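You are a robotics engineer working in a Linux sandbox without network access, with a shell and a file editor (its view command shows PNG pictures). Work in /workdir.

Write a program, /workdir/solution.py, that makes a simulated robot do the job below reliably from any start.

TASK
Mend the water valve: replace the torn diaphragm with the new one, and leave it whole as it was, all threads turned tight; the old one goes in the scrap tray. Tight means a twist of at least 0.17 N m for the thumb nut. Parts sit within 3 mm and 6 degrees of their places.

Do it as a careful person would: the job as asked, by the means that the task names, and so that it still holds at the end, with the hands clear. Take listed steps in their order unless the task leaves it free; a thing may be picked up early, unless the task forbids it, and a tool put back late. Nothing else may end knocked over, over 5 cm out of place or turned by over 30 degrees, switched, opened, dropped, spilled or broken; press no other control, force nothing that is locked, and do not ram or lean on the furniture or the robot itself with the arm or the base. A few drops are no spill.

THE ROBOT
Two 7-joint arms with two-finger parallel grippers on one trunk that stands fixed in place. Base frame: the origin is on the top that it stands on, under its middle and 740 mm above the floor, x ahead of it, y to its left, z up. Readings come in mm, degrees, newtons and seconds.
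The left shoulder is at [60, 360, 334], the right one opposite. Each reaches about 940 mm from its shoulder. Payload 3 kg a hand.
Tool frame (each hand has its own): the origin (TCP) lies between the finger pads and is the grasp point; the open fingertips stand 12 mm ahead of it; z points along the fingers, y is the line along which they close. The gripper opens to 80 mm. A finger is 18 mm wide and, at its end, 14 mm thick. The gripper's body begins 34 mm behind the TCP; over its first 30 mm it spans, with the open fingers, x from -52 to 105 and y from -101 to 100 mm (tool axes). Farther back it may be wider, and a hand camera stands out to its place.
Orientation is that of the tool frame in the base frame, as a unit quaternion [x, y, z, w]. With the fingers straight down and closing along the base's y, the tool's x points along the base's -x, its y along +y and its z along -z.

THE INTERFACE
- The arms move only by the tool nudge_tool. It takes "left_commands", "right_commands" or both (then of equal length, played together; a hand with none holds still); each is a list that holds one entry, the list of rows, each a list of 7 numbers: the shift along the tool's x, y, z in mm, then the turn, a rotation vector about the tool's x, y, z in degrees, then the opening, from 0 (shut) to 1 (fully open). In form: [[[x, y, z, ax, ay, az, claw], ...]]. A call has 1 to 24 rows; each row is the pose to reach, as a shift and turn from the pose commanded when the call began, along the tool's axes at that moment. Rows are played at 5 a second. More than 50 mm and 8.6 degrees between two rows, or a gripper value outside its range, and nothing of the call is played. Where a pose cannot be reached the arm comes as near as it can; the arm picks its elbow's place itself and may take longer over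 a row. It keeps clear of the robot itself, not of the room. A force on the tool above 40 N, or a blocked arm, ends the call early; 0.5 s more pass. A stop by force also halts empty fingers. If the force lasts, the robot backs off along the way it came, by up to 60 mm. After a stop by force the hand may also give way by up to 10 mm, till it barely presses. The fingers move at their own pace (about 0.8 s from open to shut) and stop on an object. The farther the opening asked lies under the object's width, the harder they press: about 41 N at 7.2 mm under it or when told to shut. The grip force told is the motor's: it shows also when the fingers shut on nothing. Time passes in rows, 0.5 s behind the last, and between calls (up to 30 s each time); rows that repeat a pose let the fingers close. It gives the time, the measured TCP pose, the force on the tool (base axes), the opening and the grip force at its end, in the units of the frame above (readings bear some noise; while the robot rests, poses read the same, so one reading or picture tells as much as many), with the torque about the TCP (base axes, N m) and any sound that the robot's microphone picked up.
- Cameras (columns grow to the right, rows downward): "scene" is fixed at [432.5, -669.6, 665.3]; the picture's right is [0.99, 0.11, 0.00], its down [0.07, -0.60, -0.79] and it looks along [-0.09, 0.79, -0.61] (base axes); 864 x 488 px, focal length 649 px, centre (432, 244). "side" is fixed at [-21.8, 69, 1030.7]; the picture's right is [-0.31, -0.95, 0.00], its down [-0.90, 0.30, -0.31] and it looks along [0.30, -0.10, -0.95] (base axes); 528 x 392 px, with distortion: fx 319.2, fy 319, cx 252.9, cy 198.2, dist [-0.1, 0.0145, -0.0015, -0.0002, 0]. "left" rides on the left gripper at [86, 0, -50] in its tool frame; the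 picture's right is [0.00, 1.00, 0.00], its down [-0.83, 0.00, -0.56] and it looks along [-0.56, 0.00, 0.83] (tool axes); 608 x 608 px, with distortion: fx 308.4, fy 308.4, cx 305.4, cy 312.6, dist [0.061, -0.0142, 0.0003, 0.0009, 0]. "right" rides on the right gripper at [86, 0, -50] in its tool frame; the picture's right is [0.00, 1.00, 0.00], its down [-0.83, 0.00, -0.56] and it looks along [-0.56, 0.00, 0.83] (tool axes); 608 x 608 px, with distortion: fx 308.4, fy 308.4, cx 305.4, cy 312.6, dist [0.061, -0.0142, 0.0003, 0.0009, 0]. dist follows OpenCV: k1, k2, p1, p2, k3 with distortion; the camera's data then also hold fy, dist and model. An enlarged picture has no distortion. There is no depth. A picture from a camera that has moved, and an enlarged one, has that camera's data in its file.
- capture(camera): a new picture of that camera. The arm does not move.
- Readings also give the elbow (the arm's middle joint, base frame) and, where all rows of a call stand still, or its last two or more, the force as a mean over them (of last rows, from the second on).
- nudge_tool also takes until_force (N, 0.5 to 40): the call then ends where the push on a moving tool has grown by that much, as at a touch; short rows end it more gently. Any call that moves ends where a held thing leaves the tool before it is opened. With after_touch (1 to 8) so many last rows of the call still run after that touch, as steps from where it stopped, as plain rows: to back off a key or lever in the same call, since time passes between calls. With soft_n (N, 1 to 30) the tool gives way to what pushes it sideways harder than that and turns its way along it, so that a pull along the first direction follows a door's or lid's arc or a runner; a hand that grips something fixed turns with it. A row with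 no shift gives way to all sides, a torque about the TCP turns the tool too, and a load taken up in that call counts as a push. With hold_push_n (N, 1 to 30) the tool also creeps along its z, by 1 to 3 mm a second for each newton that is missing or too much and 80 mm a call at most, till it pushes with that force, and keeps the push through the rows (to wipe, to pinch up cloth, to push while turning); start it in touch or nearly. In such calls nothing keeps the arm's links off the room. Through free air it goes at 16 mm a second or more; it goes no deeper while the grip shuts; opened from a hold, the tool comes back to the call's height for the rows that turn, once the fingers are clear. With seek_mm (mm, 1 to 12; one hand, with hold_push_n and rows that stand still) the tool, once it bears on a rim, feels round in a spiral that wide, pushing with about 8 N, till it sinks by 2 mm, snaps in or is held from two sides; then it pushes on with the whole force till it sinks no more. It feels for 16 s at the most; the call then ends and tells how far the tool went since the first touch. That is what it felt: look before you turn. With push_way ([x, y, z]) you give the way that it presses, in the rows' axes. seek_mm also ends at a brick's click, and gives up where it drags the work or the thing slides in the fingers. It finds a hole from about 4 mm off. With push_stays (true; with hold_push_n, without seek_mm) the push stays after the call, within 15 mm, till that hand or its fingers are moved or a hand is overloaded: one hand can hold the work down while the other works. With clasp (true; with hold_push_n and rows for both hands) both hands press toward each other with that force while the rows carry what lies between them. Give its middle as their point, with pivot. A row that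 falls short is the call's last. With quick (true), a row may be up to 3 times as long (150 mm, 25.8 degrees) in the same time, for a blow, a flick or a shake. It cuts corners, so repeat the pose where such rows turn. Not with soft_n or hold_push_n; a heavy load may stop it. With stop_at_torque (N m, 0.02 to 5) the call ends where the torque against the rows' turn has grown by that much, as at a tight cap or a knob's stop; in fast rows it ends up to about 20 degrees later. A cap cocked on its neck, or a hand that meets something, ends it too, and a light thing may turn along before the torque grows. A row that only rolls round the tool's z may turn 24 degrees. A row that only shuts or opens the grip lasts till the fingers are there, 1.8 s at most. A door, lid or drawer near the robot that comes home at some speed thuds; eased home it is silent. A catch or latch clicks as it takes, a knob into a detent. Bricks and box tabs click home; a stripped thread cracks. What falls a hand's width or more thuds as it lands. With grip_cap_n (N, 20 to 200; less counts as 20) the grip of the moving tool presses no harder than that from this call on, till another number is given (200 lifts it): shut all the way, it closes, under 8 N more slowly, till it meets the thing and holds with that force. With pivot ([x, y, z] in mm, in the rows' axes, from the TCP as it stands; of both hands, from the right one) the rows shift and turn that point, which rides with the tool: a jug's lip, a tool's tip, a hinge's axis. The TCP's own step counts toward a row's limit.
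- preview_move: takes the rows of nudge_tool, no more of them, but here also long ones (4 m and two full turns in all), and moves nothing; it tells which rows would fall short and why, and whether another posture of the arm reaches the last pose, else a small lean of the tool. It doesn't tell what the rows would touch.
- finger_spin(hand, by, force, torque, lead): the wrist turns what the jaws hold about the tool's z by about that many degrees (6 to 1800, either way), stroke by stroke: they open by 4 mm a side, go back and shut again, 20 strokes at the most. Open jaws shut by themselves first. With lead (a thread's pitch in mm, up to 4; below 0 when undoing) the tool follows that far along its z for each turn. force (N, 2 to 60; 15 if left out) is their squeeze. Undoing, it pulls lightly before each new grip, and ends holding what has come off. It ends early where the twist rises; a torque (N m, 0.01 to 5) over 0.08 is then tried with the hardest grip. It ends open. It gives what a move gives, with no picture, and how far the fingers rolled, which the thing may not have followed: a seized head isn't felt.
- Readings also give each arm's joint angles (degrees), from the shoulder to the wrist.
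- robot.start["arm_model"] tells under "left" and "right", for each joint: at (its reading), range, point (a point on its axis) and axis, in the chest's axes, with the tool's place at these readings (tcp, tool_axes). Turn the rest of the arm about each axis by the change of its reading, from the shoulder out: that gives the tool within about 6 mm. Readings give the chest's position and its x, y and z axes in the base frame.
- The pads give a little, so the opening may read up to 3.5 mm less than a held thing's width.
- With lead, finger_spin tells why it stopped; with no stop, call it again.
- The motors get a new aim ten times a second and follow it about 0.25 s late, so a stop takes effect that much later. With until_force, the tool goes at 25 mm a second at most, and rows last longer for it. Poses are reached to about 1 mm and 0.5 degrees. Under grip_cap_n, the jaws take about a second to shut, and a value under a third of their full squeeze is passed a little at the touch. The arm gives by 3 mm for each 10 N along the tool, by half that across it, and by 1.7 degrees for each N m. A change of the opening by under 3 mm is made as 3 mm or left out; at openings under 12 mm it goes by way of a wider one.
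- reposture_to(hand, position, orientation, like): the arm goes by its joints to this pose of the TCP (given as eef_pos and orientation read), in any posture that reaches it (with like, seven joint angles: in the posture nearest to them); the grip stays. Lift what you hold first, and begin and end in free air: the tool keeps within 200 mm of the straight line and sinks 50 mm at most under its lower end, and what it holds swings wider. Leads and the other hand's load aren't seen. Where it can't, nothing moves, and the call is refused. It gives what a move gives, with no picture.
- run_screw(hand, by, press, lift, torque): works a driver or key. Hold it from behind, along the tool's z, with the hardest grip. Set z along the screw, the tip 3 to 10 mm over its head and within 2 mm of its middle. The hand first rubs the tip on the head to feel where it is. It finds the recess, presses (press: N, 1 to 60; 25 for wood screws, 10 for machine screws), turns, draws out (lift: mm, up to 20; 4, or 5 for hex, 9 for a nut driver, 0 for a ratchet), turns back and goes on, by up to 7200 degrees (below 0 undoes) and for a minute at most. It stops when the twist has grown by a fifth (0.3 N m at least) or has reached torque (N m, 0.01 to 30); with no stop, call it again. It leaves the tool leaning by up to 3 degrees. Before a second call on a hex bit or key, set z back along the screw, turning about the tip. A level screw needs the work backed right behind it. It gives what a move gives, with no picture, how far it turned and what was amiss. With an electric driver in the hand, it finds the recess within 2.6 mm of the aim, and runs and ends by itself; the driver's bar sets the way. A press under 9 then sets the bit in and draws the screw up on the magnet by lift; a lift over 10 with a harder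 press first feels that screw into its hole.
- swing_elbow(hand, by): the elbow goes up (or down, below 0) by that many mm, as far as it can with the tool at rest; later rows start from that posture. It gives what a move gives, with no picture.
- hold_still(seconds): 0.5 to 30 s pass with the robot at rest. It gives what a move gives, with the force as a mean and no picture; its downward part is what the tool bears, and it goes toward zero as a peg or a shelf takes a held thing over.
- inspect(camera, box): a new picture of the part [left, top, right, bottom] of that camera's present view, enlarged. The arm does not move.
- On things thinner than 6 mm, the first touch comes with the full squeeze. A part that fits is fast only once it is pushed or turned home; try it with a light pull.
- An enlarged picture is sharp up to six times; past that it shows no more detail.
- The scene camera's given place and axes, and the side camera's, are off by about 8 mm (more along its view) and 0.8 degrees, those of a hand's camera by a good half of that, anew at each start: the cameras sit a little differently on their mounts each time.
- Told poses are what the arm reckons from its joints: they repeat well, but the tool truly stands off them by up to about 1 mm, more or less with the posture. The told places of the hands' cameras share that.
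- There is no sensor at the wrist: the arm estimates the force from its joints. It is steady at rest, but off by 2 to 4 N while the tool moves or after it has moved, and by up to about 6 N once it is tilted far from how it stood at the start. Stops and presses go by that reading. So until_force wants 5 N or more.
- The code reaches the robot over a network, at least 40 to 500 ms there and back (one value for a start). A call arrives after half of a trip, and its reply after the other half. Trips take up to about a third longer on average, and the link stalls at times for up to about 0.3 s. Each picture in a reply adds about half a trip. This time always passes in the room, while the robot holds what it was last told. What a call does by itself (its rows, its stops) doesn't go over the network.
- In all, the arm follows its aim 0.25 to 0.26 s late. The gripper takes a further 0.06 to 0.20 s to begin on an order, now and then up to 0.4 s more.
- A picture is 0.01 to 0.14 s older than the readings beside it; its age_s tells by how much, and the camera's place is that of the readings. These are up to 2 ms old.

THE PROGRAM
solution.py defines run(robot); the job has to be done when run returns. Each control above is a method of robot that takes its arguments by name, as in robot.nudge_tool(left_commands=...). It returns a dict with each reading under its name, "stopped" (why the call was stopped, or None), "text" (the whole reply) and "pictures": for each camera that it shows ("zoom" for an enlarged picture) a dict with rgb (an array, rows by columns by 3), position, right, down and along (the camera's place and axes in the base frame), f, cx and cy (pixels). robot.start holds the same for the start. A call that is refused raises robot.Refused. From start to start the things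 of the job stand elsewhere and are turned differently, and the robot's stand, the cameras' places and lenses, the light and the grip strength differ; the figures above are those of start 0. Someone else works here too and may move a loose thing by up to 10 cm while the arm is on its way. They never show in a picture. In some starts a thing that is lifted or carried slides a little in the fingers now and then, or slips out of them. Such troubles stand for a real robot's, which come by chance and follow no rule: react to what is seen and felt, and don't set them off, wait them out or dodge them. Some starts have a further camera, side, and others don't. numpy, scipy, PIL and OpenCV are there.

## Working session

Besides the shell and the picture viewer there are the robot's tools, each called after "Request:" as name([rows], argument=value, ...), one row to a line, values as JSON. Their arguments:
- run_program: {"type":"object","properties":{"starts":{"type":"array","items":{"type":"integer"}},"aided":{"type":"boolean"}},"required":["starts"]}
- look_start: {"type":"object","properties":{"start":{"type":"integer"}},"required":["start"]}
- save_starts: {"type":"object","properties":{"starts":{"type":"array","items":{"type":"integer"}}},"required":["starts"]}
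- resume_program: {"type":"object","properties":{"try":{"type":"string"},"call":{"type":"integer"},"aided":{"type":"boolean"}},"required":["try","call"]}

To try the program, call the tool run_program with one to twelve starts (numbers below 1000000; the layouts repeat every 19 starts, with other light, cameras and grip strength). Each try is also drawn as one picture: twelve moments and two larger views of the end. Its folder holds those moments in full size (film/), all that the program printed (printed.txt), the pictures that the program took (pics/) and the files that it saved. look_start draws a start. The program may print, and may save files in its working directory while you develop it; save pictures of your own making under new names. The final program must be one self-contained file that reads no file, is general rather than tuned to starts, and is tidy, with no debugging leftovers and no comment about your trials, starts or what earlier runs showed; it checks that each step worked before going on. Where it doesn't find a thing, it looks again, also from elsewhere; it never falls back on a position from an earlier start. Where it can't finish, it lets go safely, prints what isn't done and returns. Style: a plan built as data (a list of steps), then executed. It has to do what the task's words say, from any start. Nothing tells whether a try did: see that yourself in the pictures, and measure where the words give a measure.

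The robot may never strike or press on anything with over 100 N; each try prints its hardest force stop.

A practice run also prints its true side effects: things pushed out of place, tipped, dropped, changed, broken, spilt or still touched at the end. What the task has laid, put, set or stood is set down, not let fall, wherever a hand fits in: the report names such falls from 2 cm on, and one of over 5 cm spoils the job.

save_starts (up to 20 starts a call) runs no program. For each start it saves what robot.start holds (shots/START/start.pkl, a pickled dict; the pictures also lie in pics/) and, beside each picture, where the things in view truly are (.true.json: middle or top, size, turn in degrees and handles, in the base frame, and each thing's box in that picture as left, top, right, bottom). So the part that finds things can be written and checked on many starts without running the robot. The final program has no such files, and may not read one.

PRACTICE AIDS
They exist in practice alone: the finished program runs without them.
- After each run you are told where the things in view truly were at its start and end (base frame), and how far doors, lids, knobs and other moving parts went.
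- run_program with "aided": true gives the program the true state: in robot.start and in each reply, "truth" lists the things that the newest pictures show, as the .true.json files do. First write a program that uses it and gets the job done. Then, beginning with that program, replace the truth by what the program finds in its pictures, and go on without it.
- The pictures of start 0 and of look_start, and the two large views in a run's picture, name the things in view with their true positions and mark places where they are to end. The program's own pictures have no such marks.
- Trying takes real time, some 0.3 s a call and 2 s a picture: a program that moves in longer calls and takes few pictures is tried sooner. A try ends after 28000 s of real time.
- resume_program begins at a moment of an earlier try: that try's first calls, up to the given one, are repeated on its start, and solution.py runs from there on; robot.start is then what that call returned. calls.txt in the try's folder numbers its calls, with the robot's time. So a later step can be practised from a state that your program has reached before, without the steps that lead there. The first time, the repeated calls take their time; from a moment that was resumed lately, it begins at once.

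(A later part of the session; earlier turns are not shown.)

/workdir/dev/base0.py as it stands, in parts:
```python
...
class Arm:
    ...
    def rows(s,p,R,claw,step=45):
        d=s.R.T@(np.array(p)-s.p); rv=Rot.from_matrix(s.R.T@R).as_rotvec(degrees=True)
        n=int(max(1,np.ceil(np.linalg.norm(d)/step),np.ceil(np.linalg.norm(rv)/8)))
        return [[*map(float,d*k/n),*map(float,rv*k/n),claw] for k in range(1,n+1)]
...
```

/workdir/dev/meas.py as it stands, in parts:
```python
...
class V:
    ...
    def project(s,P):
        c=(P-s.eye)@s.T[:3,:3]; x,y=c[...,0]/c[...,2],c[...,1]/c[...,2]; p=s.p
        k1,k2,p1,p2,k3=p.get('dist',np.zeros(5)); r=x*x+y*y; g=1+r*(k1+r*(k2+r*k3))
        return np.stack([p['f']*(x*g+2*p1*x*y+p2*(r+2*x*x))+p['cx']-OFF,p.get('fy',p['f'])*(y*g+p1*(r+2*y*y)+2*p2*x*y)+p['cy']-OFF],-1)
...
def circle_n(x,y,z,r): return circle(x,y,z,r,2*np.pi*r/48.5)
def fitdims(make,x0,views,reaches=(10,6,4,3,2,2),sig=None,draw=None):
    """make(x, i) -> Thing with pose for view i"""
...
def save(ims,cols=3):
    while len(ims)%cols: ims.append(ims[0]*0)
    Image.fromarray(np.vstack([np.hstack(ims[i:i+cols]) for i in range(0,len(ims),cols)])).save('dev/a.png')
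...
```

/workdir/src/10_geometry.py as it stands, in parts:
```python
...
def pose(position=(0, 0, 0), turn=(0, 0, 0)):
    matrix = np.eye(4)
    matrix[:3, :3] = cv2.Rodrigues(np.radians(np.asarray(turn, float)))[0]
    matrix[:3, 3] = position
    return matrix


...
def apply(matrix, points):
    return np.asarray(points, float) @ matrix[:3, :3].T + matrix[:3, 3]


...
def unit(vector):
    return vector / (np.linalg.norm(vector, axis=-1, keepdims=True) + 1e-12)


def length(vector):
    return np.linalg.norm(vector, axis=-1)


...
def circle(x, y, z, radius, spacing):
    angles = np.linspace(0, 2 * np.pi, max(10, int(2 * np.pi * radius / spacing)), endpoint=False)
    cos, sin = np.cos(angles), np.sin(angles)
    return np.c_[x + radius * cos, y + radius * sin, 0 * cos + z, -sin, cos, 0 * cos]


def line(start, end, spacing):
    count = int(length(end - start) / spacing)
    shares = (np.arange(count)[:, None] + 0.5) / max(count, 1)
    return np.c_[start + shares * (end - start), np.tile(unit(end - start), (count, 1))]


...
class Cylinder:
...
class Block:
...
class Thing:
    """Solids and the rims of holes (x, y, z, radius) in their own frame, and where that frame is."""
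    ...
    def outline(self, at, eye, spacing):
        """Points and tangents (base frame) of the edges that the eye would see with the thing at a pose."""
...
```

View /workdir/dev/a.png

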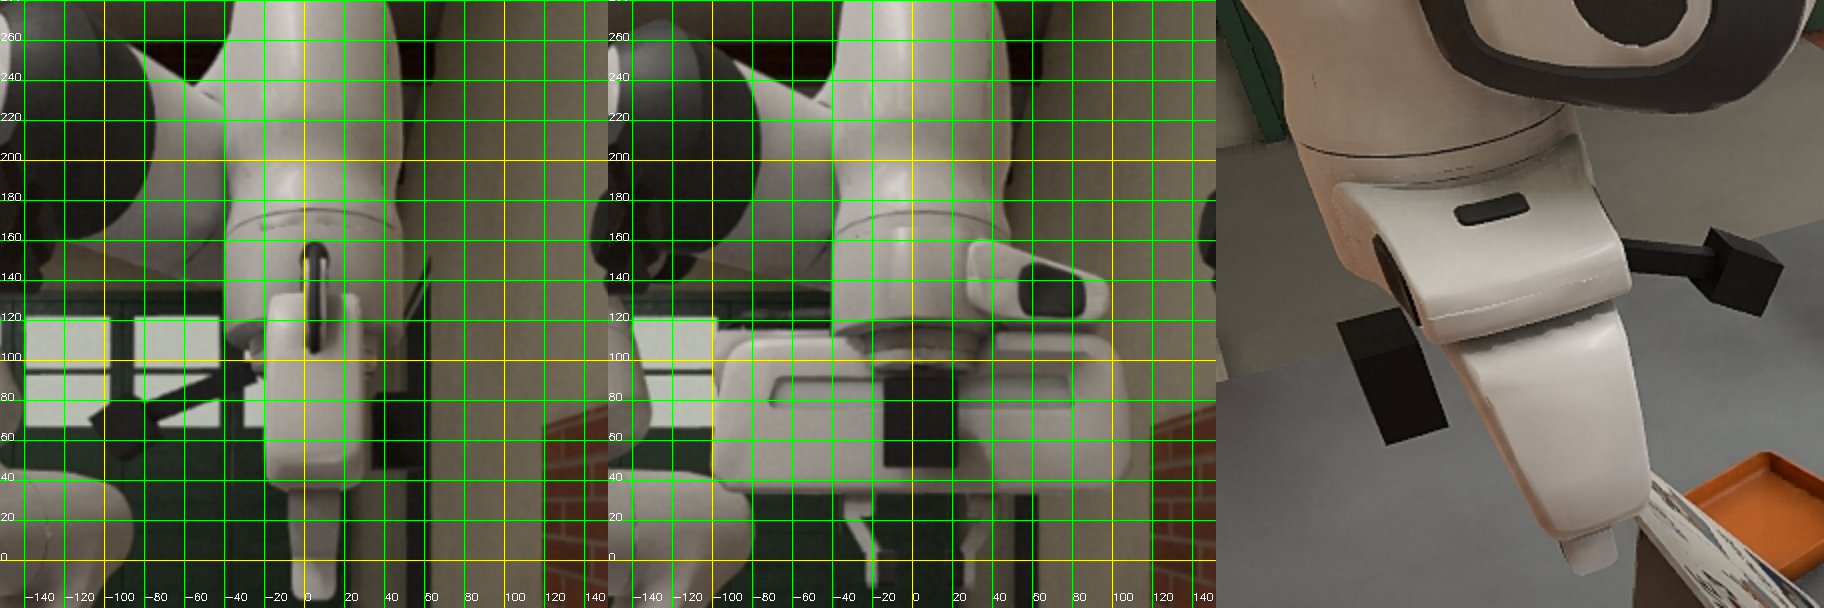

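```bash
cd /workdir; cat > dev/m6.py <<'E'
import sys; sys.path.insert(0,'dev')
from meas import *
from scipy.optimize import differential_evolution as de
mount=np.load('dev/mount2b.npy')
L3=pickle.load(open('runs/003_start2/log.pkl','rb'));L4=pickle.load(open('runs/004_start2/log.pkl','rb')); L5=pickle.load(open('runs/005_start2/log.pkl','rb')); L7=pickle.load(open('runs/007_start2/log.pkl','rb'))
def prep(ps):
    vs=[V(p,mount) for p in ps]
    for v in vs: v.gx=cv2.Sobel(v.img,cv2.CV_32F,1,0)/8; v.gy=cv2.Sobel(v.img,cv2.CV_32F,0,1)/8
    return vs
def score(rows,vs):
    S=0
    for v in vs:
        px=v.project(rows[:,:3]); t=unit(v.project(rows[:,:3]+.1*rows[:,3:])-px); m=px[None].astype(np.float32)
        g=length(cv2.remap(v.gx,m,None,cv2.INTER_LINEAR)[0]*-t[:,1:]+cv2.remap(v.gy,m,None,cv2.INTER_LINEAR)[0]*t[:,:1]); S+=(g/(g+8)).mean()
    return -S/len(vs)
def rect(cx,cy,hx,hy,z,yaw=0,f=1):
    c=apply(pose((cx,cy,z),(0,0,yaw)),[(-hx,-hy,0),(hx,-hy,0),(hx,hy,0),(-hx,hy,0)])
    return np.vstack([line(c[i]+(c[i-1]-c[i])*(1-f)/2,c[i-1]-(c[i-1]-c[i])*(1-f)/2,f*length(c[i]-c[i-1])/20.5) for i in range(4)])
def go(name,f,b,vs):
    s=de(lambda x:score(f(*x),vs),b,seed=1,maxiter=60,popsize=12,tol=1e-3); print(name,s.x,round(s.fun,2))
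cal=prep([p for p in L4 if p['tag']=='cal'][:6:1])
go('frame out',rect,[(279,281),(49,51),(60,72),(92,106),(8,22),(-1,1)],cal)
go('frame in',rect,[(279,281),(49,51),(53,57),(86,90),(11,22),(-1,1)],cal)
go('plate',rect,[(279,281),(49,51),(50,53),(83,86),(4,12),(-1,1)],cal)
go('bolts',lambda hx,hy,z,r:np.vstack([circle_n(280+a*hx,49.6+b*hy,z+b*1.2,r) for a in(-1,1) for b in (-1,1)]),[(32,45),(65,78),(8,20),(5,8)],cal)
tr=prep([p for p in L7 if p['tag']=='tray']+[[p for p in L7 if p['tag']=='survey'][1]])
go('tray',lambda *x:rect(*x,f=.75),[(236,242),(-188,-182),(63.5,67),(53.5,57),(18,26),(-79,-75)],tr)
D=[]
vs=prep([p for p in L7 if p['tag']=='new'])
x=fitdims(lambda x,i:Thing('d',[Cylinder(x[0],0,x[1]),Cylinder(x[2],x[1]-.01,x[3])],[],pose(x[4+3*i:7+3*i])),[32.5,4,7,16]+[233,245,0.3]*2,vs,(14,8,5,3,2,2),sig=[.2,1,1,1]+[3]*6,draw=D); print('dia',x)
vs=prep([p for p in L5 if p['tag']=='plateheld']+[p for p in L5 if p['tag']=='plate'])
x=fitdims(lambda x,i:Thing('d',[Cylinder(x[0],0,x[1]),Cylinder(x[2],x[1],x[3]),Cylinder(3.8,x[3],x[4]-1),Cylinder(2.8,x[4]-.3,x[4])],[],pose(x[5+6*i:8+6*i],x[8+6*i:11+6*i])),[24,3,11,15,47]+[279.3,49.6,90.7,-1,0,0]+[280.4,49.6,46.5,-1,0,0]*2,vs,(10,8,5,3,2,2),sig=[.1,1,1,1,.3]+[3,3,3,.5,.5,.1]*3,draw=D); print('plate',x)
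vs=prep([p for p in L5 if p['tag'] in('coverheld','coverpark')])
x=fitdims(lambda x,i:Thing('d',[Cylinder(38,0,6),Cylinder(31,6,21),Cylinder(11,21,37),Cylinder(12,0,6,0,52),Cylinder(12,0,6,0,-52),Block((-x[2],-45,0),(x[2],45,6))],[(0,52,6,x[0]),(0,-52,6,x[0]),(0,0,37,x[1])],pose(x[3+6*i:6+6*i],x[6+6*i:9+6*i])),[3.9,4.7,8]+[279.5,48.8,111.7,-1,0,0]+[400,131,0,0,0,-4],vs,(8,5,3,2,2),draw=D); print('cover',x)
v=prep([p for p in L7 if p['tag']=='pole'])[0]
def dr(v,th,im=None):
    im=v.p['rgb'].copy() if im is None else im
    for p in v.project(th.outline(th.pose,v.eye,5)[0]): cv2.circle(im,tuple(np.clip(p,-999,9999).astype(int).tolist()),1,(0,255,0),-1)
    return im
pole=Thing('p',[Cylinder(55,0,50),Block((-110,-32,95),(75,32,115)),Block((-18,-18,0),(18,18,700),pose((0,0,115),(0,-17,0)))],[],np.eye(4))
leaf=Thing('l',[Block((-210,0,0),(210,5,297),pose((0,-96.5,2.5),(-28,0,0)))],[],pose((592,-71,0),(0,0,-81)))
sv=prep([p for p in L7 if p['tag']=='survey'])[1]
st=pickle.load(open('shots/0/start.pkl','rb'))['pictures']['scene']
l0=Thing('l',leaf.solids,[],pose((501,68,0),(0,0,-79)))
im=dr(V(st),l0,dr(V(st),pole)); im=np.vstack([im,im[:120]*0])[:,60:668]
save([D[0],D[2],D[5],dr(v,pole),dr(sv,pole,dr(sv,leaf)),im])
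E
python3 dev/m6.py
```

```text
frame out [279.63  49.97  60.04  99.78  11.52  -0.25] -0.52
frame in [279.    49.8   57.    86.95  14.2    0.02] -0.39
plate [279.    50.58  50.    84.73   7.08   0.14] -0.43
bolts [33.07 72.78 13.21  6.07] -0.59
tray [ 240.61 -187.09   63.97   54.82   22.49  -77.18] -0.74
inl 260 of 283 med 0.17
dia [ 32.54   2.92   6.99  13.94 232.99 245.17   1.33 232.66 245.04   1.51]
inl 570 of 846 med 0.25
plate [ 22.88   2.84  10.48  14.25  44.7  279.41  44.63  95.11  -1.22   0.2   -0.   276.8   49.22  52.67  -0.96  -0.3    0.   280.51  45.71  52.64  -0.93  -0.11   0.  ]
inl 785 of 966 med 0.17
cover [  3.43   4.54   9.14 280.57  48.43 112.19  -0.45  -0.64  -0.3  401.7  130.61   0.71  -0.01  -0.06  -4.69]
```

View /workdir/dev/a.png

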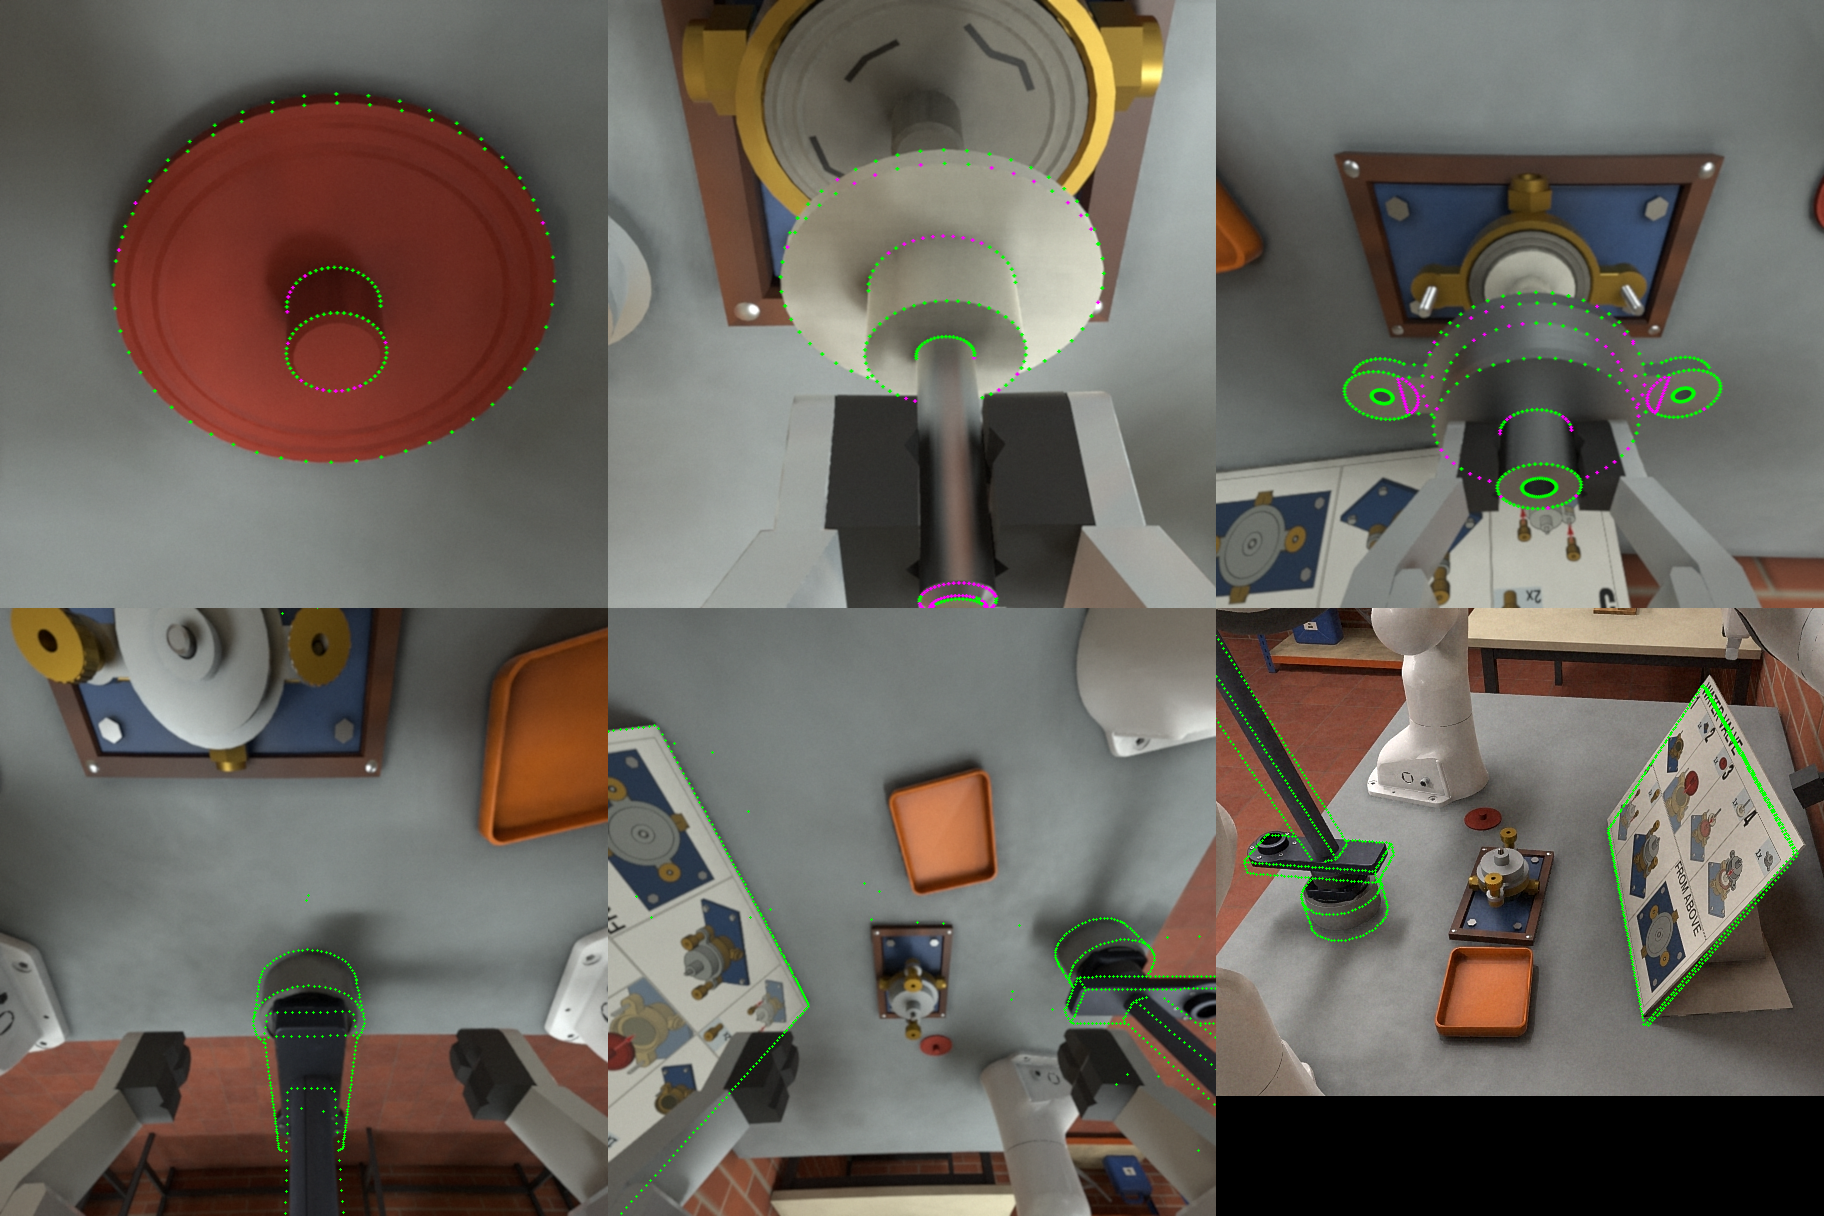

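```bash
cd /workdir; sed -n '1,/^cal=prep/p' dev/m6.py > dev/m7.py; cat >> dev/m7.py <<'E'
def lines(axis,h,z):
    R=[]
    for s in(-1,1):
        for a,b in ((-80,-45),(45,80)) if axis==0 else ((-45,-20),(20,45)):
            A,B=(np.array([280+s*h,50+a,z]),np.array([280+s*h,50+b,z])) if axis==0 else (np.array([280+a,50+s*h,z]),np.array([280+b,50+s*h,z]))
            R.append(line(A,B,3))
    return np.vstack(R)
from scipy.ndimage import maximum_filter
for axis,hs in ((0,np.arange(42,70,.5)),(1,np.arange(78,106,.5))):
    zs=np.arange(-2,26,.5); S=np.array([[-score(lines(axis,h,z),cal) for z in zs] for h in hs])
    pk=np.argwhere((S==maximum_filter(S,5))&(S>.3))
    print(axis,sorted([(S[i,j].round(2).item(),hs[i].item(),zs[j].item()) for i,j in pk])[::-1][:7])
# lower body
rs=np.arange(26,37,.5); 
for v in prep([L3[3]]):
    X,Z=np.meshgrid(np.arange(-60,60,.25),np.arange(60,-10,-.25))
    ims=[]
    for x in (228,):
        im=cv2.remap(v.p['rgb'],v.project(np.stack([0*X+x,50+X,Z],-1)).astype(np.float32),None,cv2.INTER_CUBIC)
        for k in range(0,60,10): cv2.line(im,(0,240-4*k),(480,240-4*k),(0,255,0),1); cv2.putText(im,str(k),(0,240-4*k),0,.35,(255,255,255))
        ims.append(im)
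v=prep([L3[1]])[0]
X,Z=np.meshgrid(np.arange(-60,60,.25),np.arange(60,-10,-.25))
im=cv2.remap(v.p['rgb'],v.project(np.stack([280+X,50+0*X,Z],-1)).astype(np.float32),None,cv2.INTER_CUBIC)
for k in range(0,60,10): cv2.line(im,(0,240-4*k),(480,240-4*k),(0,255,0),1)
ims.append(im); save(ims,2)
E
python3 dev/m7.py
```

```text
0 [(0.57, 44.5, 8.0), (0.55, 47.5, 12.0), (0.54, 60.5, 10.5), (0.53, 45.5, 14.5), (0.47, 44.5, -1.5), (0.46, 63.5, 6.0), (0.41, 50.5, 25.5)]
1 [(0.58, 85.0, 9.5), (0.57, 99.5, 12.0), (0.57, 87.5, 12.0), (0.57, 85.0, 7.5), (0.56, 88.0, 4.0), (0.5, 85.0, 15.5), (0.45, 78.5, 22.0)]
```

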